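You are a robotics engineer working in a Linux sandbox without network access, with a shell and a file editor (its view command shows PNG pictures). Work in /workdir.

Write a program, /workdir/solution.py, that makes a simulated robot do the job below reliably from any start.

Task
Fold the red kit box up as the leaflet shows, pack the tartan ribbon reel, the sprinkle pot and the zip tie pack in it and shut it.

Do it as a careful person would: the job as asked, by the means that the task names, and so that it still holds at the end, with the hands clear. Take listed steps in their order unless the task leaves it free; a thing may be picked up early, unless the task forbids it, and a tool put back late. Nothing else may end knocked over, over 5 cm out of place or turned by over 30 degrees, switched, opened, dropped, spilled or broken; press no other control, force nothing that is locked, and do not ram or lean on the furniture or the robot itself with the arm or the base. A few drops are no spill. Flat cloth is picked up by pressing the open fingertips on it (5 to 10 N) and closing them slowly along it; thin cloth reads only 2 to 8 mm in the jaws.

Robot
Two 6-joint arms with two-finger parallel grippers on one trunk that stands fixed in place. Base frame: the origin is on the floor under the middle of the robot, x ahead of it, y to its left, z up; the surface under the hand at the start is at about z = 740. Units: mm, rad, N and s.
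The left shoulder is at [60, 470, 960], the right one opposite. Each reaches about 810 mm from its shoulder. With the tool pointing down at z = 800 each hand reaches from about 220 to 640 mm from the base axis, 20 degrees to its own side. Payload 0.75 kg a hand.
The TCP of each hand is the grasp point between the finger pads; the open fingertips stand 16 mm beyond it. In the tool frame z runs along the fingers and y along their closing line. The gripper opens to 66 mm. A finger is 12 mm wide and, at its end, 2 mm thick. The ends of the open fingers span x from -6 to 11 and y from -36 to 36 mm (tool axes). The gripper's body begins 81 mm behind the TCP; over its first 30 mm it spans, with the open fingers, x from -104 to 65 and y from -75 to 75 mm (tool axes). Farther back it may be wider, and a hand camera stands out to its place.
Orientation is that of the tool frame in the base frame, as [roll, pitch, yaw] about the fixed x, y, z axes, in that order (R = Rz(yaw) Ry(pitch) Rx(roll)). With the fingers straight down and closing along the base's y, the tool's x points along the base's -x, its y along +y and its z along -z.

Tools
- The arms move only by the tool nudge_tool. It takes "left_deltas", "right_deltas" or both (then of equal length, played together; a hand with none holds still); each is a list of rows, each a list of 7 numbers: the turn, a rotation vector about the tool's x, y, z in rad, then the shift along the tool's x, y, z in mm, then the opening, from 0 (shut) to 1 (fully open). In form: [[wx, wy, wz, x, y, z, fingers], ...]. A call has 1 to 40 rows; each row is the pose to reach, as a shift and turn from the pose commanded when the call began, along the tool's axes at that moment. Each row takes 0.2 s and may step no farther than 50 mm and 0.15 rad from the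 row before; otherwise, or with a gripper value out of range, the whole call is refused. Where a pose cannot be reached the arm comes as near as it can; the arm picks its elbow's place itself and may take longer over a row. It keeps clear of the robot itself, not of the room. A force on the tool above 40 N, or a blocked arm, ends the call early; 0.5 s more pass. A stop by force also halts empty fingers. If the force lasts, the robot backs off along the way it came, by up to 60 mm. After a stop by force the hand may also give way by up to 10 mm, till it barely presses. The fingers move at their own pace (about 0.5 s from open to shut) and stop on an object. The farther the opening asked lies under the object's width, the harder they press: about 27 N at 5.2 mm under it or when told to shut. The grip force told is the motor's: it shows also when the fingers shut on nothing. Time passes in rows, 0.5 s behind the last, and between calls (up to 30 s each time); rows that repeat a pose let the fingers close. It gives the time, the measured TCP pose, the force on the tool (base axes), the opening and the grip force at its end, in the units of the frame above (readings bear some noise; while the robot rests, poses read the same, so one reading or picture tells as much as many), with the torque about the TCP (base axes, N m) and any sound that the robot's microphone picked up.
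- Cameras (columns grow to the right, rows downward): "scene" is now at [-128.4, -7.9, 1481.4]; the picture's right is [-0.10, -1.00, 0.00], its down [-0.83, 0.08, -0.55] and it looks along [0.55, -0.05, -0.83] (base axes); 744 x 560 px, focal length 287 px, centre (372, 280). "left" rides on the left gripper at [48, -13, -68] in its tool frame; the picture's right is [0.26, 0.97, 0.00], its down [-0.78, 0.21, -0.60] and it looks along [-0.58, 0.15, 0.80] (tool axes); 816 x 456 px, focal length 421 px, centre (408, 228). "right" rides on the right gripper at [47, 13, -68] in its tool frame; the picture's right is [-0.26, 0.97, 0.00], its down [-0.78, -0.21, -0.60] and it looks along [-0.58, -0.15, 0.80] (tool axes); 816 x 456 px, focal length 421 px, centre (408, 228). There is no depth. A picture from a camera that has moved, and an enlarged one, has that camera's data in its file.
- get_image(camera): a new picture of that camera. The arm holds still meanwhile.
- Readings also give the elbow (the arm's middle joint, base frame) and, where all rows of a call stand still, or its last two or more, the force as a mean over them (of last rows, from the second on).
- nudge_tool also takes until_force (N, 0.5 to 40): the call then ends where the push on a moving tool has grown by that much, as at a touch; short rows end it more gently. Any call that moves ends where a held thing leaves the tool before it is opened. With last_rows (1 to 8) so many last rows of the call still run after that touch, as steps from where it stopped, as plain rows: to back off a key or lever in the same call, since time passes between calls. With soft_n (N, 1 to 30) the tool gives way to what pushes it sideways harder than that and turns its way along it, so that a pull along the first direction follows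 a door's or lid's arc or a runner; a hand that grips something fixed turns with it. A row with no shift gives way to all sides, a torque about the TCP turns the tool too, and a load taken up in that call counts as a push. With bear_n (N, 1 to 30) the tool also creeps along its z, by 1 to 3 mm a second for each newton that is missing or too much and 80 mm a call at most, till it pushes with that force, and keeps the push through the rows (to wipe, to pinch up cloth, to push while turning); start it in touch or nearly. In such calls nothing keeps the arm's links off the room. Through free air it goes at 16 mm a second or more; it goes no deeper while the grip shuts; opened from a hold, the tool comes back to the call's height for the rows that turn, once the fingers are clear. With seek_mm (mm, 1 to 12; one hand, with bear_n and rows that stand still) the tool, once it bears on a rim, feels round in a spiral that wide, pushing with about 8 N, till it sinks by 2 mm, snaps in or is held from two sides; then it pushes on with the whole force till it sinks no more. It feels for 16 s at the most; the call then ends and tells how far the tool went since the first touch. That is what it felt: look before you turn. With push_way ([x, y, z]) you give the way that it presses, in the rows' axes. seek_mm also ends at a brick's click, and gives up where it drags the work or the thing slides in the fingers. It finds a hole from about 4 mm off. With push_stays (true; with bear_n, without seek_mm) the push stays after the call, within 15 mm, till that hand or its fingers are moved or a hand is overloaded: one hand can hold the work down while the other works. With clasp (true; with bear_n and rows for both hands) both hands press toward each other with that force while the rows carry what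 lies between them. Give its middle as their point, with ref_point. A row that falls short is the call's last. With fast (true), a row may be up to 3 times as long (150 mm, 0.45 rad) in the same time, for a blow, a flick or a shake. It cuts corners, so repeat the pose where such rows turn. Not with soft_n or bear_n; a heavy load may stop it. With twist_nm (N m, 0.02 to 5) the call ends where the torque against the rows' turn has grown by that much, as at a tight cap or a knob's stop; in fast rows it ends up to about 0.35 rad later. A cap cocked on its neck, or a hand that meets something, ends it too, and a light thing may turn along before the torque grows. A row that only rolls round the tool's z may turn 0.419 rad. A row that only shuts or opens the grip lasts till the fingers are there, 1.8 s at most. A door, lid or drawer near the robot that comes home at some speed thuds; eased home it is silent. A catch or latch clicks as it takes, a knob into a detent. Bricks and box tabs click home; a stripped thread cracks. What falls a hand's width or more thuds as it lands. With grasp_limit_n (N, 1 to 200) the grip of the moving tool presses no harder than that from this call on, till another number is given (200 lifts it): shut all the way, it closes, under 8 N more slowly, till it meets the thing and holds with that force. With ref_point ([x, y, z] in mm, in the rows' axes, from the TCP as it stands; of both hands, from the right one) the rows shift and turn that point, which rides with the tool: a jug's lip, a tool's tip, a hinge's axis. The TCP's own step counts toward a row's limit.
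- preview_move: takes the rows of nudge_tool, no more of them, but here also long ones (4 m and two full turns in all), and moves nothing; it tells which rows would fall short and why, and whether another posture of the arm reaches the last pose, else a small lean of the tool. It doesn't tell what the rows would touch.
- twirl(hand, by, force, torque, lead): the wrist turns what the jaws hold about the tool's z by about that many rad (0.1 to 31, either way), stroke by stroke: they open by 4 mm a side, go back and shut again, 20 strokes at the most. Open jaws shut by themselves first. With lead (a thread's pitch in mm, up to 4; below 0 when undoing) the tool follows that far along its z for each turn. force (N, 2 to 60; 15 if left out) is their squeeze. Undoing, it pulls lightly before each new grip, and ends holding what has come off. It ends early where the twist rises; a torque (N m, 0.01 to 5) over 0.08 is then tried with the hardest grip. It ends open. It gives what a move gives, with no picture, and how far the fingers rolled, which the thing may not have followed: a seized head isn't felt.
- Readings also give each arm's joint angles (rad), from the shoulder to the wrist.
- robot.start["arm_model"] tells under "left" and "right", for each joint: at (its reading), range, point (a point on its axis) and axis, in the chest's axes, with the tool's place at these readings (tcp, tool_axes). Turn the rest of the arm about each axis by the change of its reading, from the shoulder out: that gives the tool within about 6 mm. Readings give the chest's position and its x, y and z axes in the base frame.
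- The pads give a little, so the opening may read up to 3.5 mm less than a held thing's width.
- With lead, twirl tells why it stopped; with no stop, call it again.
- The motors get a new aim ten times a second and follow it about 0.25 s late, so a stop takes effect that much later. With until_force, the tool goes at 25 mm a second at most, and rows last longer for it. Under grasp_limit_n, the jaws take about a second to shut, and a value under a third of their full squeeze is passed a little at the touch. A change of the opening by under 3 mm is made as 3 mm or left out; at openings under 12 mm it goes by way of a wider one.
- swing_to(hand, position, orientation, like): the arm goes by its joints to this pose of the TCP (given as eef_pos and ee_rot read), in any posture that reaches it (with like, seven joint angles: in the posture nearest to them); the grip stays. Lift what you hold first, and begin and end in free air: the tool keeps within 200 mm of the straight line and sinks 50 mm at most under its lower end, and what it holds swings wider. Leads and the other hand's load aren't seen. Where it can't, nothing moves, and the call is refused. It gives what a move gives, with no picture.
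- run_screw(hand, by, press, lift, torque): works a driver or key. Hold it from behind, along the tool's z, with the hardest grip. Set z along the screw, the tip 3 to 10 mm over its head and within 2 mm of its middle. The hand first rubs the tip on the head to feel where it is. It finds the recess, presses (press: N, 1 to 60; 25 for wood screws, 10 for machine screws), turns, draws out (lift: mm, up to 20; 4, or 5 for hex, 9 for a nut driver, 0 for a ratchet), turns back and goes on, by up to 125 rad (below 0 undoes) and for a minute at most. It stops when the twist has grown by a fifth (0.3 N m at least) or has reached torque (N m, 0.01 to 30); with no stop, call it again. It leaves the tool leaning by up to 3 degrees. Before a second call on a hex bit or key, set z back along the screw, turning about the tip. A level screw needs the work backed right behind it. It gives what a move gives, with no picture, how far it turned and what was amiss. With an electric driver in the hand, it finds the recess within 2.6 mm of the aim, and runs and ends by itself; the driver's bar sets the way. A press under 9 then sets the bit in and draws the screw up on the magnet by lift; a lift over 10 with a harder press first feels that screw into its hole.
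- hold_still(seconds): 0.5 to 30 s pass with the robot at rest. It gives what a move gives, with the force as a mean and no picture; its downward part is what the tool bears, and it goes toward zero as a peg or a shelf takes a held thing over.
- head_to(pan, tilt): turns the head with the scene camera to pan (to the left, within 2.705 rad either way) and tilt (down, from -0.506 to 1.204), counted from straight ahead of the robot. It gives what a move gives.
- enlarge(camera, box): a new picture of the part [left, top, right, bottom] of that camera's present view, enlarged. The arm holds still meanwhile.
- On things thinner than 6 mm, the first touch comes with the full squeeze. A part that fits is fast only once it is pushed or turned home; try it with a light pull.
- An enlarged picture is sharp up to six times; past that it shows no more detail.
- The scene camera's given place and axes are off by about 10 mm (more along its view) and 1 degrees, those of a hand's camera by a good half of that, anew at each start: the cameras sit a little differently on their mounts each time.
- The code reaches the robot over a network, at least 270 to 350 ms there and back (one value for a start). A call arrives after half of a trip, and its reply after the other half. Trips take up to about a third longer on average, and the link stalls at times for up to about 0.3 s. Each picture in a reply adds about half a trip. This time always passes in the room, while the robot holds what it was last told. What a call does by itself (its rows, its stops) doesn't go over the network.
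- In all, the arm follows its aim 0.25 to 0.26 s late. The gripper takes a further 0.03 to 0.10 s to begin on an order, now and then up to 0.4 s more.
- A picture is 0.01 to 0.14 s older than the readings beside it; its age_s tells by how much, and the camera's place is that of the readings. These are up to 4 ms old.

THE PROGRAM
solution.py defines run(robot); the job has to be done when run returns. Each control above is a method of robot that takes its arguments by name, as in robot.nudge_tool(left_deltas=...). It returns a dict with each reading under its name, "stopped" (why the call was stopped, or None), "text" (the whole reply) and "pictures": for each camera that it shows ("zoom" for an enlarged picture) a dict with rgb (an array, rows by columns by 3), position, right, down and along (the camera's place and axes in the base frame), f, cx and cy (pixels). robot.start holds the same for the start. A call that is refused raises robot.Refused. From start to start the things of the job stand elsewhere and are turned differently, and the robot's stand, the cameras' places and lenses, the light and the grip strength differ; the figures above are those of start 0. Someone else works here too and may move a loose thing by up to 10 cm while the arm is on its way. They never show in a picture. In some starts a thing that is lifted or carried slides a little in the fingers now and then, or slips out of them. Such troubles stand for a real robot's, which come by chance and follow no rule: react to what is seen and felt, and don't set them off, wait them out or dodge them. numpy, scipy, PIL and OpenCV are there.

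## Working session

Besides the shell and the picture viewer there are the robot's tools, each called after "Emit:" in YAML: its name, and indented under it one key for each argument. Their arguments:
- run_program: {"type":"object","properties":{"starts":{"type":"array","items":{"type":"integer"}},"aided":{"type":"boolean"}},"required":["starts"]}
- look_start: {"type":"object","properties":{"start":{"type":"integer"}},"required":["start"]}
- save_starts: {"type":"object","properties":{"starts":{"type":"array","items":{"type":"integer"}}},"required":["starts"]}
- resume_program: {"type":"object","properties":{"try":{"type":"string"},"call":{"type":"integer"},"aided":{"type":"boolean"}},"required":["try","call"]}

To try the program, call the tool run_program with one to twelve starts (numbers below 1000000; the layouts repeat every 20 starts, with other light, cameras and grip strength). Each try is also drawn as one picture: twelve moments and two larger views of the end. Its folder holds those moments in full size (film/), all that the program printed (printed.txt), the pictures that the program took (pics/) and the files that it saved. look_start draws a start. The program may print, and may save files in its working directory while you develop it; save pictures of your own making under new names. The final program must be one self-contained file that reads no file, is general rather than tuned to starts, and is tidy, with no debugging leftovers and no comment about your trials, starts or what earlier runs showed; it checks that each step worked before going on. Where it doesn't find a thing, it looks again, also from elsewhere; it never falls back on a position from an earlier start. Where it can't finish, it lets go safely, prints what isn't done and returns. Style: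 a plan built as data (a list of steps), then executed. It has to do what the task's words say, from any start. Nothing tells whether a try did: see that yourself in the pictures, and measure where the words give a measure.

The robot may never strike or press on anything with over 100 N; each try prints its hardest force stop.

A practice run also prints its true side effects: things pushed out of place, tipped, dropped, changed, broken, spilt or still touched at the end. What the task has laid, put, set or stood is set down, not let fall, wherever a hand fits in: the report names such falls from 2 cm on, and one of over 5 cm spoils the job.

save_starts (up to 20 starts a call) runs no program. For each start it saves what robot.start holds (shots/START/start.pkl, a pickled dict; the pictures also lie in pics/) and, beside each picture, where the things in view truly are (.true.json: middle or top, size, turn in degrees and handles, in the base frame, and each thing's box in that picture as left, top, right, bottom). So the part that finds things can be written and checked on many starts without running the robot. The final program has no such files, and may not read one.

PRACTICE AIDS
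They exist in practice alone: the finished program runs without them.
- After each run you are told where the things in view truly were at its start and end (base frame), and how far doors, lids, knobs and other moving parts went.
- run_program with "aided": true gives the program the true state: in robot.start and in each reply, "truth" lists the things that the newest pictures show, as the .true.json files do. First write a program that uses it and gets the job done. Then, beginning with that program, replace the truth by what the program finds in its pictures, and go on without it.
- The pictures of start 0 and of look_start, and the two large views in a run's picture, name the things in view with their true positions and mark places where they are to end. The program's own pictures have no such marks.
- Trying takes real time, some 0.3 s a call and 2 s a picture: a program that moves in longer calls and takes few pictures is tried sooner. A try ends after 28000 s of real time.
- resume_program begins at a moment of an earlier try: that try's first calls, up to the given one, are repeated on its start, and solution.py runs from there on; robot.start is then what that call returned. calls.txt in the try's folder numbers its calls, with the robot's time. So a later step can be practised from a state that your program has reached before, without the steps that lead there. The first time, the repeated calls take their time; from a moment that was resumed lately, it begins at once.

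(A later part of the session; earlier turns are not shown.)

```bash
cd /workdir && cat src/a_base.py src/b_arm.py src/f_rig.py
```

```text
"""Folds the red kit box as its leaflet shows, packs the three trims in it and shuts it.

The box is followed in the scene camera as a jointed model, and the flat blank serves as
the target on which cameras and arms are calibrated. One hand holds the box down while
the other folds. Card springs back, so each crease is bent past its angle and then looked
at again. make_plan, at the end of the file, lists the steps, and execute carries them out.

Lengths are in mm and forces in N; creases and leans are in degrees, joints in rad.
"""
import re
from collections import namedtuple
from functools import partial
from itertools import product

import cv2
import numpy as np
from scipy.optimize import least_squares
from scipy.spatial.transform import Rotation

TABLE = 740.0
X, Y, UP = np.eye(3)
NOTHING = np.zeros(3)
DOWN = np.diag([-1.0, 1.0, -1.0])


class Stuck(Exception):
    """A step cannot go on the way it was planned."""


# ---------------------------------------------------------------------------- geometry

def sin(degrees):
    return np.sin(np.radians(degrees))


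def cos(degrees):
    return np.cos(np.radians(degrees))


def tan(degrees):
    return np.tan(np.radians(degrees))


def norm(v):
    return np.linalg.norm(v, axis=-1)


def unit(v):
    v = np.asarray(v, float)
    return v / (norm(v)[..., None] + 1e-12)


def cross(a, b):
    return np.array([a[1] * b[2] - a[2] * b[1], a[2] * b[0] - a[0] * b[2],
                     a[0] * b[1] - a[1] * b[0]])


def spin(axis, angle):
    """Rotation about a unit axis by an angle in rad."""
    x, y, z = axis
    K = np.array([[0, -z, y], [z, 0, -x], [-y, x, 0]])
    return np.eye(3) + np.sin(angle) * K + (1 - np.cos(angle)) * K @ K


def turn(axis, degrees):
    return spin(axis, np.radians(degrees))


def rotvec(R):
    return Rotation.from_matrix(R).as_rotvec()


def frame(z, y):
    """Orientation with the given z axis and a y axis as near as can be to the given one."""
    z = unit(z)
    y = unit(y - z * (z @ y))
    return np.array([cross(y, z), y, z]).T


def pose(R, p):
    T = np.eye(4)
    T[:3, :3], T[:3, 3] = R, p
    return T


def on_table(x, y, yaw):
    return pose(turn(UP, yaw), (x, y, TABLE))


def heading(T):
    return np.degrees(np.arctan2(T[1, 0], T[0, 0]))


def twist(x):
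    """Pose from a rotation vector and a shift."""
    return pose(spin(unit(x[:3]), norm(x[:3])), x[3:6])


def inv(T):
    return pose(T[:3, :3].T, -T[:3, :3].T @ T[:3, 3])


def apply(T, points):
    return np.asarray(points, float) @ T[:3, :3].T + T[:3, 3]


def shifted(T, by):
    return pose(T[:3, :3], T[:3, 3] + by)


def between(A, B, t):
    step = twist(np.r_[rotvec(A[:3, :3].T @ B[:3, :3]) * t, NOTHING])
    return shifted(A @ step, (B[:3, 3] - A[:3, 3]) * t)


def count_steps(A, B, length, angle):
    """How many steps of at most this length and angle (rad) lead from pose A to pose B."""
    need = max(norm(B[:3, 3] - A[:3, 3]) / length, norm(rotvec(A[:3, :3].T @ B[:3, :3])) / angle)
    return max(1, int(np.ceil(need - 1e-6)))


def line(A, B, length, angle):
    n = count_steps(A, B, length, angle)
    return [between(A, B, k / n) for k in range(1, n + 1)]


def block_distance(points, low, high):
    """Signed distance of points from an axis-aligned block."""
    d = np.maximum(np.asarray(low) - points, points - np.asarray(high))
    return norm(np.maximum(d, 0)) + np.minimum(d.max(-1), 0)


# ---------------------------------------------------------------------------- the arms

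SIGN = {'left': -1.0, 'right': 1.0}
OTHER = {'left': 'right', 'right': 'left'}
SHOULDER = {hand: np.array([60, -470 * s, 960.0]) for hand, s in SIGN.items()}
JOINT_LOW = np.array([-3.054, -1.815, 0.035, -3.054, -1.832, -3.054])
JOINT_HIGH = np.array([3.054, 1.221, 3.106, 3.054, 2.199, 3.054])
FLANGE = np.array([[0, 0, 1.0], [0, 1, 0], [-1, 0, 0]])
UPPER_ARM, CRANK, FOREARM, HAND = np.hypot(60, 300), np.arctan2(60, 300), 300.0, 200.0
FULL_GAP = 66.0
TIP_Z, TIP_X = 15.6, (-2.84, 7.06)

# How the soft joints fall short: sag per N m of weight, friction band, stiffness in N m/rad.
SAG = np.array([0, 2.85, 1.5, 9, 5, 0]) * 1e-3
BAND = np.array([3, 12.5, 8, 3, 5, 3.3]) * 1e-3
BAND_PER_LOAD = np.array([0, 1, 0, 0, 0, 0]) * 1e-3
STIFFNESS = np.array([150, 265, 227, 100, 150, 30.0])


def linkage(hand, q):
    """The tool's pose, and a point on each joint's axis and that axis."""
    s, shoulder = SIGN[hand], SHOULDER[hand]
    R0 = spin(UP, s * q[0])
    elbow = shoulder + R0 @ spin(Y, q[1]) @ (60, 0, 300)
    R2 = R0 @ spin(Y, q[1] + q[2] - np.pi / 2)
    wrist = elbow + FOREARM * R2[:, 0]
    R3 = R2 @ spin(X, s * q[3])
    R5 = R3 @ spin(Y, q[4]) @ spin(X, s * q[5])
    points = np.array([shoulder, shoulder, elbow, wrist, wrist, wrist])
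    axes = np.array([s * UP, R0[:, 1], R0[:, 1], s * R2[:, 0], R3[:, 1], s * R5[:, 0]])
    return pose(R5 @ FLANGE, wrist + HAND * R5[:, 0]), points, axes


def fk(hand, q):
    return linkage(hand, q)[0]


def ik(hand, T, near=None):
    """Joint angles (elbow up) for a tool pose, or None where it is out of reach."""
    s, d = SIGN[hand], T[:3, 3] - HAND * T[:3, 2] - SHOULDER[hand]
    out, far = np.hypot(d[0], d[1]), norm(d)
    if far > UPPER_ARM + FOREARM - 1:
        return None
    spread = np.clip((UPPER_ARM ** 2 + far ** 2 - FOREARM ** 2) / (2 * UPPER_ARM * far), -1, 1)
    upper = np.pi / 2 - np.arctan2(d[2], out) - np.arccos(spread)
    fore = np.arctan2(UPPER_ARM * np.cos(upper) - d[2], out - UPPER_ARM * np.sin(upper))
    swing = np.arctan2(d[1], d[0])
    M = (spin(UP, swing) @ spin(Y, fore)).T @ T[:3, :3] @ FLANGE.T
    rolls = s * np.arctan2((M[1, 0], M[0, 1]), (-M[2, 0], M[0, 2]))
    q = np.array([s * swing, upper - CRANK, fore - upper + CRANK + np.pi / 2,
                  rolls[0], np.arccos(np.clip(M[0, 0], -1, 1)), rolls[1]])
    if near is None:
        return q
    flipped = q * (1, 1, 1, 1, -1, 1) - np.pi * np.sign(q) * (0, 0, 0, 1, 0, 1)
    return min(q, flipped, key=lambda option: np.abs(option - near).sum())


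def margin(q):
    """How far a posture keeps from the joints' limits."""
    return -1 if q is None else min((q - JOINT_LOW).min(), (JOINT_HIGH - q).min())


def tip(gap=0, side=0):
    """A fingertip (side 1 or -1), or the point between the two, in the tool frame."""
    return np.array([np.mean(TIP_X), side * gap / 2, TIP_Z])


def jacobian(hand, q):
    T, points, axes = linkage(hand, q)
    return np.r_[np.cross(axes, apply(T, tip()) - points).T / 1000, axes.T]


def weight_torques(hand, q):
    T, points, axes = linkage(hand, q)
    torques = np.zeros(6)
    for kg, middle, joints in ((0.9, points[2], 2), (0.55, points[3], 4),
                               (0.9, apply(T, (-8, 0, -110)), 6)):
        levers = (np.cross(UP, middle - points) * axes).sum(1)
        torques[:joints] += 9.81e-3 * kg * levers[:joints]
    return torques


def hand_outline(hand):
    """Points on the hand's surface in the tool frame, and how each moves as the jaws open."""
    fingers = [(x, side * y, TIP_Z - d, side / 2) for d in (0, 10, 22, 36, 50, 66, 86)
               for side in (1, -1) for x in (TIP_X[0] - .365 * min(d, 70), TIP_X[1] + .194 * d)
               for y in (.1 * d, 1.75 + .46 * min(d, 62))]
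    rail = product((-25, 25), np.linspace(-75, 75, 7), (-76, -102), [0])
    camera = [(x, 13 * SIGN[hand] + y, z, 0) for x, z in ((38, -62), (65, -82), (60, -110))
              for y in (-22, 22)]
    motor = product((-104, -65), (-30, 30), (-90, -135), [0])
    return np.array([*fingers, *rail, *camera, *motor], float)


HAND_OUTLINE = {hand: hand_outline(hand) for hand in SIGN}


def hand_points(hand, gap):
    """The hand's outline at an opening; the first 24 points lie near the fingertips."""
    return HAND_OUTLINE[hand][:, :3] + HAND_OUTLINE[hand][:, 3:] * gap * Y


def arm_spheres(hand, q, gap):
    """Spheres (x, y, z, radius) that stand in for the hand and the forearm."""
    T, points, _ = linkage(hand, q)
    spheres = [(0, side * (gap / 2 + y), z, r) for side in (1, -1)
               for y, z, r in ((2, 8, 8), (7, -12, 14), (13, -35, 21), (17, -60, 27))]
    spheres += [(0, y, -88, 28) for y in (-55, -28, 0, 28, 55)]
    spheres += [(48, 13 * SIGN[hand], -84, 30), (-48, 0, -112, 32), (-80, 0, -112, 32),
                (0, 0, -125, 42), (0, 0, -165, 42), (0, 0, -205, 48)]
    spheres = np.array(spheres, float)
    forearm = points[3] + np.outer((.15, .35, .55, .75, 1), points[2] - points[3])
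    return np.r_[np.c_[apply(T, spheres[:, :3]), spheres[:, 3]], np.c_[forearm, [45] * 5]]


def sphere_gap(A, B):
    return (norm(A[:, None, :3] - B[None, :, :3]) - A[:, None, 3] - B[None, :, 3]).min()


# ---------------------------------------------------------------------------- the robot at work

RESET = 'the commanded pose is now the measured one'


class Moved(Stuck):
    """The box is not where the step expected it."""


def read_pose(reply, hand):
    R = Rotation.from_euler('xyz', reply[f'{hand}_ee_rot']).as_matrix()
    return pose(R, reply[f'{hand}_eef_pos'])


class Arm:
    """What an arm is aiming at, and what is known of its errors."""

    def __init__(self, hand, start):
        self.hand, self.command = hand, read_pose(start, hand)
        self.q, self.gap, self.push = ik(hand, self.command), FULL_GAP, NOTHING
        self.way, self.trim, self.offsets = np.zeros((3, 6))
        self.tool, self.adrift = np.eye(4), False
        self.mount = self.told_mount = inv(self.command) @ camera_pose(start['pictures'][hand])

    def goal(self):
        return fk(self.hand, self.q + self.offsets) @ self.tool

    def solve(self, T):
        """The joint readings at which the tool is truly at T."""
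        q = ik(self.hand, T @ inv(self.tool))
        if margin(q) < 0.03:
            raise Stuck(f'the {self.hand} hand does not reach')
        return q - self.offsets

    def aim(self, q, push):
        """The pose to command so that the soft joints come to q while the hand pushes."""
        self.way = np.clip(self.way + (q - self.q) / 0.0015, -1, 1)
        self.q, self.push = q, push
        load = weight_torques(self.hand, q)
        friction = self.way * (BAND + BAND_PER_LOAD * np.abs(load))
        spring = jacobian(self.hand, q)[:3].T @ push / STIFFNESS
        return fk(self.hand, q + self.trim - SAG * load + friction + spring)

    def rebase(self, q):
        """After a stop the robot holds the arm where it is; the command for that is a guess."""
        self.command = fk(self.hand, q - 0.85 * SAG * weight_torques(self.hand, q))
        self.adrift = True

    def spheres(self):
        return arm_spheres(self.hand, self.q + self.offsets, self.gap)


class Job:
    """The robot, and all that is known of the box and the things around it."""

    def __init__(self, robot):
        self.robot, self.reply = robot, robot.start
        self.arms = {hand: Arm(hand, robot.start) for hand in SIGN}
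        self.scene, self.scene_mount = View(robot.start['pictures']['scene']), np.eye(4)
        self.box, self.angles = None, dict(FLAT)
        self.calibrated = self.levelled = False
        self.things, self.items, self.packed = {'platform': PLATFORM}, {}, {}
        self.clicks = self.stops = self.attempt = 0

    def call(self, name, **arguments):
        try:
            reply = getattr(self.robot, name)(**arguments)
        except self.robot.Refused as refusal:
            raise Stuck(f'{name} was refused: {refusal}')
        self.clicks += sum(text.count('click') for text in re.findall('heard.*', reply['text']))
        if 't' in reply:
            self.reply = reply
        stops = max([self.stops, *map(int, re.findall(r'stops so far: (\d+)', reply['text']))])
        if stops > self.stops or RESET in reply['text']:
            for hand, arm in self.arms.items():
                arm.rebase(self.joints(hand))
        if stops > self.stops:
            self.stops = stops
            self.halt(SIGN, 'a hand was blocked')
        return reply

    def halt(self, hands, why):
        for hand in hands:
            self.arms[hand].q, self.arms[hand].push = self.joints(hand), NOTHING
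        raise Stuck(why)

    def reading(self, hand, name):
        return self.reply[f'{hand}_{name}']

    def joints(self, hand):
        coarse = np.delete(self.reading(hand, 'joint angles'), 2)
        fine = ik(hand, read_pose(self.reply, hand), coarse)
        return coarse if fine is None else fine

    def where(self, hand):
        """Where the tool truly is."""
        arm = self.arms[hand]
        return fk(hand, self.joints(hand) + arm.offsets) @ arm.tool

    def wait(self, seconds):
        self.call('hold_still', seconds=float(seconds))

    def swing(self, hand, T):
        """Moves through free air to an absolute pose, from which all later rows count."""
        arm = self.arms[hand]
        command = arm.aim(arm.solve(T), NOTHING)
        self.call('swing_to', hand=hand, position=command[:3, 3].tolist(),
                  orientation=Rotation.from_matrix(command[:3, :3]).as_euler('xyz').tolist(),
                  like=np.insert(arm.q, 2, 0).tolist())
        arm.command, arm.adrift = command, False

    def play(self, paths, carrying=False, **options):
        """Takes hands along equally long paths of (true pose, opening, push)."""
        rows = []
        for points in zip(*paths.values()):
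            moves = [(self.arms[h], self.arms[h].q, self.arms[h].solve(T), gap, push)
                     for h, (T, gap, push) in zip(paths, points)]
            parts = int(max(np.abs(new - old).max() for _, old, new, *_ in moves) / 0.125) + 1
            for t in np.arange(1, parts + 1) / parts:
                rows.append({arm.hand: (arm.aim(old + (new - old) * t, push), gap)
                             for arm, old, new, gap, push in moves})
            for arm, *_, gap, _ in moves:
                arm.gap = gap
        holding = {hand: (arm.command, arm.gap) for hand, arm in self.arms.items()
                   if hand not in paths and arm.push.any()}
        for _ in range(6):
            rows = self.send(rows, options)
            if rows is None:
                return
            if carrying or 'left the tool' not in self.reply['text']:
                break
            if holding:
                self.send([holding] * 2, {})
        self.halt(paths, f'a move ended early ({self.reply["stopped"] or "out of reach"})')

    def send(self, rows, options):
        """Sends rows of commanded poses in calls of allowed size; gives those left after a stop."""
        while rows:
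            last, sent = {hand: self.arms[hand].command for hand in rows[0]}, []
            deltas = {f'{hand}_deltas': [] for hand in last}
            while rows and len(sent) < 40:
                n = max(count_steps(last[h], T, 48, 0.145) for h, (T, _) in rows[0].items())
                sent.append(rows.pop(0) if n == 1 else {h: (between(last[h], T, 1 / n), gap)
                                                        for h, (T, gap) in rows[0].items()})
                for hand, (T, gap) in sent[-1].items():
                    D, last[hand] = inv(self.arms[hand].command) @ T, T
                    row = np.r_[rotvec(D[:3, :3]), D[:3, 3], np.clip(gap / FULL_GAP, 0, 1)]
                    deltas[f'{hand}_deltas'].append(row.tolist())
            reply = self.call('nudge_tool', **deltas, **options)
            if RESET not in reply['text']:
                for hand in last:
                    self.arms[hand].command = last[hand]
            if reply['stopped'] or 'out of reach' in reply['text']:
                row = re.search(r'in row (\d+)', reply['text'])
                return sent[int(row.group(1)) - 1 if row else 0:] + rows
        return None

    def picture(self, camera):
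        return self.call('get_image', camera=camera)['pictures'][camera]

    def overview(self):
        self.scene = View(self.picture('scene'))
        self.scene.camera = self.scene.camera @ self.scene_mount
        return self.scene

    def zoom(self, points, border):
        """An enlarged view from the scene camera that takes in the points."""
        pixels, size = self.scene.project(self.scene.camera, points), self.scene.size
        low, high = pixels.min(0) - border, pixels.max(0) + border
        half = np.clip(((high - low) / size).max(), 1 / 6, 1) * size / 2
        middle = np.clip((low + high) / 2, half, size - half)
        box = np.round(np.r_[middle - half, middle + half]).astype(int).tolist()
        view = View(self.call('enlarge', camera='scene', box=box)['pictures']['zoom'])
        view.camera = view.camera @ self.scene_mount
        return view

    def hand_view(self, hand):
        view = View(self.picture(hand), FINGER_BLACK)
        view.camera = self.where(hand) @ self.arms[hand].mount
        return view

    def look(self, guesses={}, *rivals):
        """Finds the box and the guessed creases anew; gives the creases that could be seen.

        Rivals are other guesses at the same creases; whichever fits best counts.
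        """
        def fitted(B, border):
            view = self.zoom(np.concatenate([box_points(B, state) for state in states]), border)
            fits = [follow(view, inv(B) @ view.camera, self.angles, option) for option in options]
            return max(fits, key=lambda fit: fit.score), view

        options = (guesses, *rivals)
        states = [{**self.angles, **{name: span[k] for name, span in option.items()}}
                  for option in options for k in (0, 1)] + [self.angles]
        fit, view = fitted(self.box, 8)
        if fit.share < 0.7:
            yaws = heading(self.box) + np.arange(-48, 49, 4)
            spots = search(self.overview(), self.angles, self.box[:2, 3], yaws)[:2]
            fit, view = max((fit, view), *(fitted(B, 12) for B in spots),
                            key=lambda pair: pair[0].share)
            if fit.share < 0.55:
                raise Stuck('the box is not to be seen')
        B = view.camera @ inv(fit.camera)
        self.box = on_table(B[0, 3], B[1, 3], heading(B))
        self.angles.update({name: fit.angles[name] for name in guesses if name in fit.seen})
        return fit.seen

    def check_box(self):
        """Follows a small shift of the box; a large one calls for a new plan."""
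        before = self.box
        self.look()
        if count_steps(before, self.box, 14, 0.09) > 1:
            raise Moved('the box has moved')
```

```bash
cd /workdir && cat src/g_plan.py src/z_run.py; cat dev/harness.py
```

```text
# ---------------------------------------------------------------------------- planning and moving
# A stroke is a list of keys in the box frame: a tool pose, the opening, the force to push
# with, the mm to go in a row and the rows to rest. A choice is one way to make a stroke.

Key = namedtuple('Key', 'T gap push step rest', defaults=(NOTHING, 6, 0))
Choice = namedtuple('Choice', 'cost hand keys tag spheres', defaults=(None,))
ASIDE = {'left': pose(DOWN, (340, 260, 960)), 'right': pose(DOWN, (340, -380, 960))}
PARKED = {'left': pose(DOWN, (330, 480, 1000)), 'right': pose(DOWN, (330, -560, 1000))}


def key(R, point, touch, *rest, **named):
    """The key that has the tool's point touch at a point of the box frame."""
    return Key(pose(R, np.asarray(point, float) - R @ touch), *rest, **named)


def lifted(k, height, step=12):
    return k._replace(T=shifted(k.T, height * UP), push=NOTHING, step=step, rest=0)


def drawn_back(k, length, step=12):
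    return k._replace(T=shifted(k.T, -length * k.T[:3, 2]), push=NOTHING, step=step, rest=0)


def low_corner(R):
    """The x of the fingertip's edge that is lowest at this orientation."""
    return TIP_X[0] if R[2, 0] > 0.02 else TIP_X[1] if R[2, 0] < -0.02 else tip()[0]


def leaning(lean, toward, flip):
    """The tool leaning back toward a bearing, with the jaws across the lean."""
    way = np.array([cos(toward), sin(toward), 0])
    return frame(-way * tan(lean) - UP, flip * cross(UP, way))


def bearing(B, hand, spot):
    """The direction of the hand's shoulder from a spot, in the box frame."""
    d = apply(inv(B), SHOULDER[hand])[:2] - spot
    return np.degrees(np.arctan2(d[1], d[0]))


def strain(q):
    """How awkward a posture is; infinite where it is of no use."""
    if margin(q) < 0.1 or q[2] < 0.35 or q[4] < 0.25:
        return np.inf
    excess = ((1.2 - q[2]) / 0.35, (0.62 - q[2]) / 0.1, (0.55 - q[4]) / 0.2,
              (0.35 - margin(q)) / 0.2, (abs(q[3]) - 0.8) / 0.6)
    return sum(max(0, e) ** 2 for e in excess)


class Room:
    """What the hands keep clear of when the box stands at B, but for the things to touch."""

    def __init__(self, job, B, touch=(), least=4):
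        self.B, self.least = B, least
        blocks = [b for name, b in {**job.things, **job.items}.items() if name not in touch]
        self.things = len(blocks)
        blocks += [block._replace(pose=B @ block.pose)
                   for name, block in job.packed.items() if name not in touch]
        for name, F in zip(NAMES, places(job.angles)):
            corners = CORNERS[name]
            if name not in touch and apply(F, corners)[:, 2].max() > 6:
                blocks.append(Block(B @ F, corners.min(0), corners.max(0) + CARD * UP))
        self.poses, self.low, self.high = (np.array(column) for column in zip(*blocks))

    def distances(self, points):
        local = (points - self.poses[:, None, :3, 3]) @ self.poses[:, :3, :3]
        return block_distance(local, self.low[:, None], self.high[:, None]).min(1)

    def box_gap(self, angles):
        return self.distances(box_points(self.B, angles))[:self.things].min()

    def hand_gap(self, hand, T, gap):
        points = apply(T, hand_points(hand, gap))
        return min(self.distances(points).min(), points[24:, 2].min() - TABLE)

    def rate(self, choice):
        """The choice with the cost of its postures added, or None if it cannot be made."""
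        postures, cost, gap = [], 0, np.inf
        for k in choice.keys:
            q = ik(choice.hand, self.B @ k.T)
            cost = max(cost, strain(q))
            if cost == np.inf or postures and np.abs(q - postures[-1]).max() > 1.5:
                return None
            postures.append(q)
        some = [*zip(postures, choice.keys)][::-max(1, len(postures) // 8)]
        for k in choice.keys[:2] + [k for _, k in some]:
            gap = min(gap, self.hand_gap(choice.hand, self.B @ k.T, k.gap))
            if gap < self.least:
                return None
        return choice._replace(cost=choice.cost + cost + (max(0, 16 - gap) / 6) ** 2,
                               spheres=[(q, k.gap) for q, k in some])

    def rank(self, choices, count=60):
        best = sorted(filter(None, map(self.rate, choices)), key=lambda c: c.cost)[:count]
        return [c._replace(spheres=np.concatenate([arm_spheres(c.hand, *s) for s in c.spheres]))
                for c in best]


def best_pair(first, second, mismatch=lambda a, b: 0):
    """The cheapest two choices that the two hands can make together: cost and the two."""
    best = (np.inf, None, None)
    for a, b in product(first, second):
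        cost = a.cost + b.cost + mismatch(a.tag, b.tag)
        if a.hand != b.hand and cost < best[0]:
            gap = sphere_gap(a.spheres, b.spheres)
            cost += np.inf if gap < 6 else (max(0, 35 - gap) / 12) ** 2
            best = min(best, (cost, a, b), key=lambda option: option[0])
    return best


def route(job, hand, T, gap):
    """A free way to T, as the poses up and across, and those down."""
    room, other, start = Room(job, job.box), job.arms[OTHER[hand]].spheres(), job.arms[hand].goal()
    random = np.random.default_rng(job.attempt)
    detours = [[], [ASIDE[hand]], [PARKED[hand]]] + [
        [shifted(between(start, T, t), random.uniform((-120, -150, 0), (60, 150, 160)))]
        for t in random.uniform(size=40)]

    def spare(P):
        """How far the hand at P keeps from the things around it and from the other arm."""
        q = ik(hand, P)
        return np.array([room.hand_gap(hand, P, gap),
                         -np.inf if q is None else sphere_gap(arm_spheres(hand, q, gap), other)])

    def usable(P):
        q = ik(hand, P)
        return margin(q) > 0.06 and q[2] > 0.3

    def leg(E, height, clear):
        """The way from E up to a height: plumb, or else back along the tool's axis."""
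        least = np.minimum((clear, 12), spare(E)) - 5
        for way in (UP, -E[:3, 2]):
            poses = line(E, shifted(E, max(0, height - E[2, 3]) / max(way[2], 0.6) * way), 23, 0.1)
            if usable(poses[-1]) and all((spare(P) > least).all() for P in poses):
                return poses
        return None

    for clear in (14 if job.calibrated else 30, 5):
        legs = {height: (leg(start, height, clear), leg(T, height, clear))
                for height in (810, 840, 870, 910, 960, 1020, 1080)}
        for vias, (height, (up, down)) in product(detours, legs.items()):
            vias = [shifted(E, max(0, height - E[2, 3]) * UP) for E in vias]
            if not (up and down and all(map(usable, vias))):
                continue
            postures, across = [ik(hand, E) for E in (up[-1], *vias, down[-1])], []
            for a, b in zip(postures, postures[1:]):
                n = max(np.abs(b - a).max() / 0.11,
                        count_steps(fk(hand, a), fk(hand, b), 38, 0.125))
                across += [fk(hand, q) for q in np.linspace(a, b, int(n) + 2)[1:]]
            if all((spare(P) > (clear, 8)).all() for P in across[:-1]):
                return up + across, down[-2::-1] + [T]
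    raise Stuck(f'there is no free way for the {hand} hand')


def go(job, hand, T, gap, check=None):
    """Takes a hand through free air to T; check is called before it comes down."""
    arm = job.arms[hand]
    if np.abs(arm.solve(T) - arm.q).max() < 0.06 and not arm.adrift:
        return stroke(job, hand, [Key(inv(job.box) @ T, gap, step=8)])
    across, down = route(job, hand, T, max(gap, arm.gap))
    path = [(P, arm.gap if k < 2 else gap, NOTHING) for k, P in enumerate(across + down)]
    arm.trim = np.zeros(6)
    if check or arm.adrift:
        job.play({hand: path[:len(across)]})
        path = path[len(across):]
    if arm.adrift:
        job.swing(hand, arm.goal())
    if check:
        check()
    job.play({hand: path})


def reach(job, hand, keys, check=None):
    go(job, hand, job.box @ keys[0].T, keys[0].gap, check)


def strokes(job, keys, braced=False, **options):
    """Takes each hand through its keys, all in the same time.

    In a braced stroke of one hand, the other, which holds the box down, pushes against it.
    """
    paths = {}
    for hand in keys:
        arm = job.arms[hand]
        arm.trim, path = np.zeros(6), [(arm.goal(), arm.gap, arm.push)]
        for k in keys[hand]:
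            (A, gap, push), T, force = path[-1], job.box @ k.T, job.box[:3, :3] @ k.push
            n = max(count_steps(A, T, k.step, k.step / 90), int(norm(force - push) / 6 + .99))
            path += [(between(A, T, t), gap + (k.gap - gap) * t, push + (force - push) * t)
                     for t in np.minimum(np.arange(1, n + 1 + k.rest) / n, 1)]
        paths[hand] = path[1:]
        if braced:
            holder = job.arms[OTHER[hand]]
            paths[holder.hand] = [
                (holder.goal(), holder.gap, holder.push * UP - 0.6 * push * (X + Y))
                for *_, push in path[1:]]
    n = max(map(len, paths.values()))
    job.play({hand: [path[int(np.ceil((k + 1) * len(path) / n)) - 1] for k in range(n)]
              for hand, path in paths.items()}, **options)


def stroke(job, hand, keys, **options):
    strokes(job, {hand: keys}, **options)


def present(job, hand):
    """The key that a hand is at."""
    arm = job.arms[hand]
    return Key(inv(job.box) @ arm.goal(), arm.gap, job.box[:3, :3].T @ arm.push)


def shortfall(job, hand):
    """By how much the fingertips have fallen short of their goal, in the box frame."""
    goal, there = apply(job.arms[hand].goal(), tip()), apply(job.where(hand), tip())
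    return job.box[:3, :3].T @ (goal - there)


def settle(job, hand, tolerance=2, tries=2):
    """Leans on the joints until the hand is where it is meant to be."""
    arm = job.arms[hand]
    for _ in range(tries):
        if norm(shortfall(job, hand)) < tolerance:
            break
        arm.trim = np.clip(arm.trim + arm.q - job.joints(hand), -.05, .05)
        job.play({hand: [(arm.goal(), arm.gap, arm.push)] * 2})


def let_go(job, *hands):
    """Eases off whichever of the hands is pressing, and lifts it."""
    for hand in hands:
        if norm(job.arms[hand].push) > 0:
            k = present(job, hand)
            stroke(job, hand, [lifted(k, 0), lifted(k, 25)])


def park(job, *hands):
    let_go(job, *hands)
    for hand in sorted(hands, key=lambda h: -job.arms[h].goal()[2, 3]):
        if count_steps(job.arms[hand].goal(), PARKED[hand], 20, 0.2) > 1:
            go(job, hand, PARKED[hand], job.arms[hand].gap)


def back_off(job):
    """Frees both hands after a mishap and brings them to their parking places."""
    for hand, arm in job.arms.items():
        k = Key(inv(job.box) @ job.where(hand), FULL_GAP, rest=3)
        if job.where(hand)[2, 3] < 980:
            for keys in ([k, drawn_back(k, 45, 9)], [k, lifted(k, 45)], [k]):
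                try:
                    stroke(job, hand, keys, grasp_limit_n=200)
                    break
                except Stuck:
                    arm.q = job.joints(hand)
    for hand in SIGN:
        try:
            park(job, hand)
        except Stuck:
            job.arms[hand].q = job.joints(hand)
        job.swing(hand, PARKED[hand])


def measure(job, guesses, *rivals):
    """Looks at creases, and takes the hands out of the view until the first can be seen."""
    idle = [hand for hand in SIGN if not job.arms[hand].push.any()]
    for hands in ((), idle[:1], idle, SIGN):
        park(job, *hands)
        try:
            if shows(job.look(guesses, *rivals), guesses):
                return
        except Stuck:
            pass
    raise Stuck('the box cannot be made out')


# ---------------------------------------------------------------------------- holding and sliding

def press_keys(R, spot, gap, force, level=CARD):
    touch = (low_corner(R), 0, TIP_Z)
    return [key(R, (*spot, level + 19), touch, gap), key(R, (*spot, level + 1), touch, gap),
            key(R, (*spot, level), touch, gap, -force * UP)]


def holds(job, B, hands, spots):
    """The ways to hold the box down with open fingertips at one of the spots (x, y, force)."""
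    room, found, lightest = Room(job, B), [], min(spot[2] for spot in spots)
    for hand, (*spot, force) in product(hands, spots):
        found += room.rank([
            Choice((lean / 45) ** 2 + (force - lightest) / 3, hand,
                   press_keys(leaning(lean, bearing(B, hand, spot) + swing, flip), spot, 60, force),
                   spot)
            for lean, swing, flip in product((12, 24, 34, 44), (-45, -20, 0, 25), (1, -1))], 14)
    return sorted(found, key=lambda choice: choice.cost)


def make_way(job, choice):
    """Takes the other hand off if it stands where this choice needs room."""
    other = OTHER[choice.hand]
    let_go(job, *SIGN)
    if sphere_gap(job.arms[other].spheres(), choice.spheres) < 30:
        go(job, other, ASIDE[other], job.arms[other].gap)


def hold_down(job, hold):
    make_way(job, hold)
    reach(job, hold.hand, hold.keys, job.check_box)
    stroke(job, hold.hand, hold.keys[1:3])
    job.check_box()


def sliders(job, goal):
    """Where to press to slide the box: with one hand if it needn't turn, or else with both."""
    room, arrived, ranked = Room(job, job.box), Room(job, goal), []
    reaches = {'left': (-30, -65) + (-130, -180) * int(job.angles['front wall'] < 5),
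               'right': (30, 65) + (130, 230) * int(job.angles['back wall'] < 5)}
    turning = abs(heading(inv(job.box) @ goal)) > 0.1
    for hand, ys in reaches.items():
        choices = []
        for spot, lean, swing, flip in product(product((-55, 0, 55), ys), (8, 20, 28, 36, 44),
                                               (-45, -20, 0, 30), (1, -1)):
            R = leaning(lean, bearing(job.box, hand, spot) + swing, flip)
            cost = (lean / 30) ** 2 + (-abs(spot[1]) if turning else np.hypot(*spot)) / 150
            choices.append(Choice(cost, hand, press_keys(R, spot, 0, 11), spot))
        ranked.append(room.rank(filter(None, map(arrived.rate, choices)), 40))
    if turning:
        return list(filter(None, best_pair(*ranked)[1:]))
    return sorted(ranked[0] + ranked[1], key=lambda choice: choice.cost)[:1]


def slide(job, goal, choices):
    """Slides the box over the table under the fingertips."""
    hands, start = [choice.hand for choice in choices], job.box
    make_way(job, choices[0])
    park(job, *(hand for hand in SIGN if hand not in hands))
    for choice in choices:
        reach(job, choice.hand, choice.keys, job.check_box if choice is choices[-1] else None)
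    strokes(job, {choice.hand: choice.keys[1:] for choice in choices})
    for _ in range(3):
        if len(hands) == 1:
            goal = pose(job.box[:3, :3], goal[:3, 3])
        way = line(np.eye(4), inv(job.box) @ goal, 25, 0.1)
        grips = {hand: present(job, hand) for hand in hands}
        if not all(Room(job, goal, NAMES, 0).rate(Choice(0, hand, [k], None))
                   for hand, k in grips.items()):
            break
        strokes(job, {hand: [k._replace(T=M @ k.T, step=12) for M in way]
                      for hand, k in grips.items()})
        job.box = goal
        job.look()
        if count_steps(job.box, goal, 4, 0.02) == 1 or count_steps(job.box, start, 4, 0.02) == 1:
            break
    eased = {hand: k._replace(T=shifted(k.T, -shortfall(job, hand) * (1, 1, 0)))
             for hand in hands for k in [present(job, hand)]}
    strokes(job, {hand: [k._replace(push=k.push / 2), lifted(k, 0), lifted(k, 25)]
                  for hand, k in eased.items()})


def arrange(job, home, planner, later={}, ease=1.5, enough=9):
    """Gives the planner's choices, after sliding the box near home if that serves them.

    later holds crease angles that also need room; ease is what it is worth not to slide.
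    With each try the box may come closer to the things around it.
    """
    def remoteness(B):
        turned = heading(B) % 360 - 180
        return (((B[0, 3] - home[0]) / 28) ** 2 + ((B[1, 3] - home[1]) / 70) ** 2
                + (turned / 7) ** 2)

    def clearance(B):
        room = Room(job, B)
        return min(room.box_gap(job.angles), room.box_gap({**job.angles, **later}))

    def better_place(yaws):
        best, effort, goal, tried = plan[0] + remoteness(job.box) - ease, plan[0], None, 0
        grid = product(home[0] + np.arange(-90, 31, 15), home[1] + np.arange(-180, 31, 12), yaws)
        for B in sorted((on_table(*spot) for spot in grid), key=remoteness):
            if effort < enough and remoteness(B) + effort > best or tried > 24 and best < np.inf:
                break
            if remoteness(B) < best and clearance(B) > least + 4:
                there, tried = planner(B)[0], tried + 1
                cost = there + remoteness(B) + max(0, 14 - clearance(B)) / 3
                if cost < best:
                    best, effort, goal = cost, there, B
        return goal

    least = max(1 - 4 * job.attempt, -10)
    for _ in range(2):
        plan = planner(job.box) if clearance(job.box) > least else (np.inf,)
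        now = heading(job.box) % 360
        for yaws in ([now if abs(now - yaw) < 2 else yaw for yaw in range(150, 201, 10)], [now]):
            goal = better_place(yaws)
            choices = goal is not None and sliders(job, goal)
            if choices:
                slide(job, goal, choices)
                plan = planner(job.box)
            if choices or goal is None:
                break
        if plan[0] < np.inf:
            return plan[1:]
    raise Stuck('the hands find no postures for it')


def askew(offset):
    """The cost of pushing along a line that misses the holding hand by this much."""
    return (offset / 20) ** 2 if abs(offset) < 45 else np.inf


def with_holder(job, work, touch, hands, spots, mismatch=lambda a, b: 0, least=4):
    """A planner for a stroke of one hand while the other holds the box down."""
    def planner(B):
        ranked = Room(job, B, touch, least).rank(work(B) if callable(work) else work)
        helpers = [hand for hand in hands if any(choice.hand != hand for choice in ranked)]
        return best_pair(ranked, holds(job, B, helpers, spots), mismatch)
    return planner


# ---------------------------------------------------------------------------- the plan
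# A step says what it is to do, how, how to look at what came of it, when it is done, and
# which earlier steps a failed try may undo.

Step = namedtuple('Step', 'text act look done undoes', defaults=((),))
TRIES = 5


def creases(guesses):
    return partial(measure, guesses=guesses)


def folding(name, act, low, high, least, others={}):
    """A crease is done at its least angle, or a degree under that for each try made."""
    return Step(f'fold the {name}', act, creases({name: (low, high), **others}),
                lambda job: job.angles[name] >= least - job.attempt)


def packing(name):
    return Step(f'pack the {name}', partial(pack, name=name), partial(find_item, name=name),
                partial(is_packed, name=name))


def make_plan(job):
    """The steps in the leaflet's order; first comes the side for which the blank lies better."""
    order = ('right', 'left') if job.box[0, 3] > 385 else ('left', 'right')
    standing = {'lid': (-15, 50), 'back wall': (10, 55)}
    sides = [folding(f'{side} side', partial(fold_side, side=side), 0, 112, 92,
                     dict.fromkeys(family(f'{side} side')[1:], (-70, 10))) for side in order]
    ears = [folding(f'{side} {end} ear', partial(fold_ear, side=side, end=end), -60, 110, least,
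                    {f'{side} side': (70, 104)})
            for side in order[::-1] for end, least in (('back', 88), ('front', 79))]
    lift = Step('lift the lid off the table', lift_lid, creases({}),
                lambda job: flap_edge(job)[2] > 8)
    lid_folds = [*(folding(f'{side} wing', partial(fold_wing, side=side), 0, 110, 92,
                           {**standing, 'flap': (-40, 60)}) for side in ('right', 'left')),
                 folding('flap', fold_flap, -40, 85, 35, standing)]
    return [
        *sides,
        *ears,
        Step('raise the front wall', raise_front,
             creases({'front wall': (0, 45), 'wall top': (0, 24)}), front_is_up),
        Step('tuck the inner wall in', tuck_front, look_at_roll, roll_is_down),
        lift,
        Step('raise the back wall', raise_back, creases({'back wall': (0, 50), 'lid': (0, 50)}),
             lambda job: job.angles['back wall'] > 18, [lift]),
        *lid_folds,
        *map(packing, ITEMS),
        Step('shut the lid', shut_lid, look_at_lid, lid_is_shut, lid_folds)]


PREPARATION = [Step('find the blank', calibrate, lambda job: None, lambda job: job.calibrated)]


def attempt(job, step):
    """Makes one try at a step and looks at what came of it; says whether that could be seen."""
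    try:
        try:
            step.act(job)
        except Moved:
            let_go(job, *SIGN)
        except Stuck as trouble:
            print(f'Trying to {step.text}: {trouble}.')
            back_off(job)
        step.look(job)
        return True
    except Stuck as trouble:
        print(f'After trying to {step.text}: {trouble}.')
        return False


def execute(job, steps):
    """Carries the steps out in their order; gives those that are left undone."""
    for k, step in enumerate(steps):
        seen, tries, job.attempt = True, 0, 0
        while not (seen and step.done(job)):
            if tries == TRIES:
                return steps[k:]
            if tries:
                execute(job, step.undoes)
            job.attempt = tries
            seen = attempt(job, step)
            job.attempt = tries = tries + 1
    return []


def run(robot):
    job = Job(robot)
    undone = execute(job, PREPARATION) or execute(job, make_plan(job))
    if undone:
        try:
            back_off(job)
        except Stuck as trouble:
            print(f'Parking the hands: {trouble}.')
        print('Not done: ' + '; '.join(step.text for step in undone)
              + ('.' if job.calibrated else '; and so all of the job.'))

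# ---- dev harness
import pickle as _pk, base64 as _b64, time as _time, traceback as _tb
np.set_printoptions(suppress=True,linewidth=200,precision=1)
_L=open('log.txt','w'); _D=open('detail.txt','w'); _SH=[]; _N=[0]; _TR={'A':dict(FLAT),'B':None,'raw':None}
def LOG(*a): print(*a,file=_L,flush=True); print(*a,file=_D,flush=True)
def _tname(n): return n[12:].replace('lid flap','flap').replace('lid wing','wing')
def _ab(n): return ''.join(w[0] for w in n.split())
def _short(t): return '(%.0f,%.0f)'%tuple(t[:2,3]) if isinstance(t,np.ndarray) and t.ndim==2 else '('+','.join(_short(v) for v in t)+')' if isinstance(t,(tuple,list,np.ndarray)) else str(t) if isinstance(t,str) or t is None else '%g'%round(float(t),1)
def _xyh(B): return '%.0f %.0f %.1f'%(B[0,3],B[1,3],heading(B)%360)
def _truth(truth,B):
    A=_TR['A']; T={_tname(t['name']):t for t in truth if t['name'].startswith('red kit box')}
    for n,t in T.items():
        if 'now' in t: A[n]=t['now']
    ns=[n for n in T if n in FLAT and 'wing' not in n and 'ear' not in n]
    P=np.array([apply(place(n,A),PANELS[n].hinge) for n in ns]+[[0,0,1.5]]*('' in T)); Q=np.array([T[n]['pivot'] for n in ns]+([T['']['centre']] if '' in T else []))
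    if len(P)>1 and B is not None: _TR['B']=on_table(*least_squares(lambda x:(apply(on_table(*x),P)-Q)[:,:2].ravel(),[*B[:2,3],heading(B)]).x)
    _TR['raw']=truth
_call=Job.call
def _c(self,name,**kw):
    try: r=_call(self,name,**kw)
    except Stuck as e: _N[0]+=1; LOG('   #',_N[0],e,self.reply.get('stopped') or '',[(h[0],apply(inv(self.box)@self.where(h),tip()).round().tolist()) for h in self.arms if self.box is not None]); raise
    _N[0]+=1
    if r.get('truth'): _truth(r['truth'],self.box)
    if 'pictures' in r and r['pictures']:
        p=list(r['pictures'].values())[0]
        _SH.append(dict(n=_N[0],cam=kw.get('camera'),zoom=name=='enlarge',png=cv2.imencode('.png',p['rgb'])[1].tobytes(),pic={k:v for k,v in p.items() if k!='rgb'},truth=r.get('truth'),box=self.box,angles=dict(self.angles),mount=self.scene_mount,
            reply={k:v for k,v in self.reply.items() if k not in('pictures','text','truth')},arms={h:dict(a.__dict__) for h,a in self.arms.items()}))
    elif 't' in r:
        extra=[l for l in r['text'].split('\n') if not l.startswith(('t:','left_','right_','chest','head','stops so')) and 'joints allow' not in l]
        if extra: LOG('   #',_N[0],extra)
        if self.box is not None:
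            Bi=inv(self.box); I=lambda v:' '.join('%.0f'%x for x in v); o='%d %s t%.0f'%(_N[0],name[:4],r['t'])
            for h,a in self.arms.items():
                if h+'_deltas' in kw or a.push.any() or kw.get('hand')==h:
                    o+=' | %s%s at %s short %s push %s F %s gap %.0f grip %.1f'%(h[0],len(kw.get(h+'_deltas',[])),I(apply(Bi@self.where(h),tip())),I(shortfall(self,h)),I(Bi[:3,:3]@a.push),I(Bi[:3,:3]@r[h+'_wrist_force']),r[h+'_opening'],r[h+'_grasp_force'])
            _print(o,file=_D,flush=True)
    return r
Job.call=_c
_look=Job.look
def _lk(self,guesses={},*a,**k):
    t=_time.process_time()
    try: seen=_look(self,guesses,*a,**k)
    except Stuck as e: LOG('  look',_N[0],'FAILED',e); _SH[-1]['guesses']=guesses; raise
    _SH[-1]['guesses']=guesses; B=_TR['B']; A=_TR['A']
    s=' '.join('%s%s%.0f'%(_ab(n),'=' if n in seen else '?',self.angles[n])+('/%.0f'%A[n] if B is not None else '') for n in HINGES if n in guesses or B is not None and abs(A[n]-self.angles[n])>5)
    LOG('  look',_N[0],_xyh(self.box),'' if B is None else 'err %.1f %.1f %.1f'%(*(self.box-B)[:2,3],(heading(self.box)-heading(B)+180)%360-180),s)
    return seen
Job.look=_lk
_arr=arrange
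def arrange(job,*a,**k):
    t=_time.process_time(); r=_arr(job,*a,**k)
    LOG('  plan',_N[0],*['%s %.1f %s'%(c.hand[0],c.cost,_short(c.tag)) for c in r],'cpu %.1f'%(_time.process_time()-t)); return r
_slide=slide
def slide(job,goal,ch): LOG('  slide',_N[0],_xyh(job.box),'->',_xyh(goal),[c.hand[0]+_short(c.tag) for c in ch]); return _slide(job,goal,ch)
def _plain(v):
    if isinstance(v,Block): return ('Block',*v)
    if isinstance(v,dict): return {k:_plain(x) for k,x in v.items()}
    return v
def _fancy(v):
    if isinstance(v,tuple) and len(v)==4 and isinstance(v[0],str): return Block(*v[1:])
    if isinstance(v,dict): return {k:_fancy(x) for k,x in v.items()}
    return v
def _mark(job,text):
    st={k:_plain(v) for k,v in job.__dict__.items() if k not in('robot','reply','scene','arms')}
    st.update(arms={h:dict(a.__dict__) for h,a in job.arms.items()},scene={k:v for k,v in job.scene.__dict__.items() if k in('f','centre','camera','size')},N=_N[0],text=text,TA=dict(_TR['A']),order=_ORDER[0],reply={k:v for k,v in job.reply.items() if k not in('pictures','truth')})
    _pk.dump(st,open('state_%d.pkl'%_N[0],'wb'))
_ORDER=[None]
def _restore(robot):
    sts=[_pk.loads(_b64.b64decode(s)) for s in STATE]
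    r=robot.hold_still(seconds=0.5)
    st=sts[0] if len(sts)==1 else min(sts,key=lambda s:abs(s['reply']['t']-r['t'])/10+norm(np.subtract(s['reply']['left_eef_pos'],r['left_eef_pos']))+norm(np.subtract(s['reply']['right_eef_pos'],r['right_eef_pos'])))
    st['N']+=r is not robot.start; job=Job.__new__(Job); _N[0]=st.pop('N'); text=st.pop('text'); _TR['A']=st.pop('TA'); _ORDER[0]=st.pop('order'); arms=st.pop('arms'); sc=st.pop('scene')
    job.__dict__.update({k:_fancy(v) for k,v in st.items()}); job.robot=robot; job.arms={}; m=re.search(r'stops so far: (\d+)',job.reply['text']+r['text']); job.stops=int(m[1]) if m else 0
    if 't' in robot.start: job.reply=robot.start
    for h,d in arms.items(): job.arms[h]=Arm.__new__(Arm); job.arms[h].__dict__.update({'adrift':False,**d})
    job.scene=View.__new__(View); job.scene.__dict__.update(sc); return job,text
_att=attempt
class _Enough(Exception): pass
def attempt(job,step):
    if STOP and STOP in step.text: _mark(job,step.text); LOG('STOP',_N[0]); raise _Enough()
    LOG(step.text.upper(),'try',job.attempt,'call',_N[0],'t %.0f'%job.reply['t']); _mark(job,step.text)
    return _att(job,step)
_print=print
def print(*a,**k):
    if 'file' not in k: LOG('  !!',_N[0],*a)
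    _print(*a,**k)
def run(robot):
    job=None
    try:
        if STATE: job,text=_restore(robot)
        else: job,text=Job(robot),None
        undone=execute(job,PREPARATION)
        if not undone:
            if _ORDER[0] is None: _ORDER[0]=job.box
            B,job.box=job.box,_ORDER[0]; steps=make_plan(job); job.box=B; names=[s.text for s in steps]
            if 'EXTRA' in globals(): EXTRA(job)
            text={'roll the inner wall down':'tuck the inner wall in','click the tabs home':'tuck the inner wall in'}.get(text,text)
            undone=execute(job,steps[names.index(text) if text in names else 0:])
        if undone: print('NOT DONE',undone[0].text); back_off(job)
    except _Enough: pass
    except Exception: print(_tb.format_exc()[-900:])
    finally:
        LOG('END',_N[0],'t %.0f cpu %.0f'%(job.reply['t'],_time.process_time())); _pk.dump(_SH,open('shots.pkl','wb'))
_spot=spot_shape
def spot_shape(view,shape,*a):
    b,m=_spot(view,shape,*a); n=[k for k,v in ITEMS.items() if v.block is shape.block]
    t=[t for t in _TR['raw'] or [] if n and t['name']==n[0]]
    LOG('  spot',_N[0],n[0][:6] if n else 'thing',_xyh(b.pose),'merit %.2f'%m,'err %.1f %.1f yaw %.0f tilt %s'%(*(b.pose[:2,3]-t[0]['centre'][:2]),(heading(b.pose)-t[0]['yaw']+90)%180-90 if not is_round(n[0]) else 0,t[0].get('tilt')) if t else '')
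    return b,m
_fa=fit_arms
_LASTFIT=[0]
def fit_arms(*a): _LASTFIT[0]=_fa(*a); return _LASTFIT[0]
_cal=calibrate
def _calib(job):
    _cal(job); LOG('  calib %.2f'%_LASTFIT[0],*[(h[0],np.degrees(a.offsets).round(1).tolist(),a.tool[:3,3].round(1).tolist()) for h,a in job.arms.items()],list(job.things))
PREPARATION[0]=PREPARATION[0]._replace(act=_calib)
```

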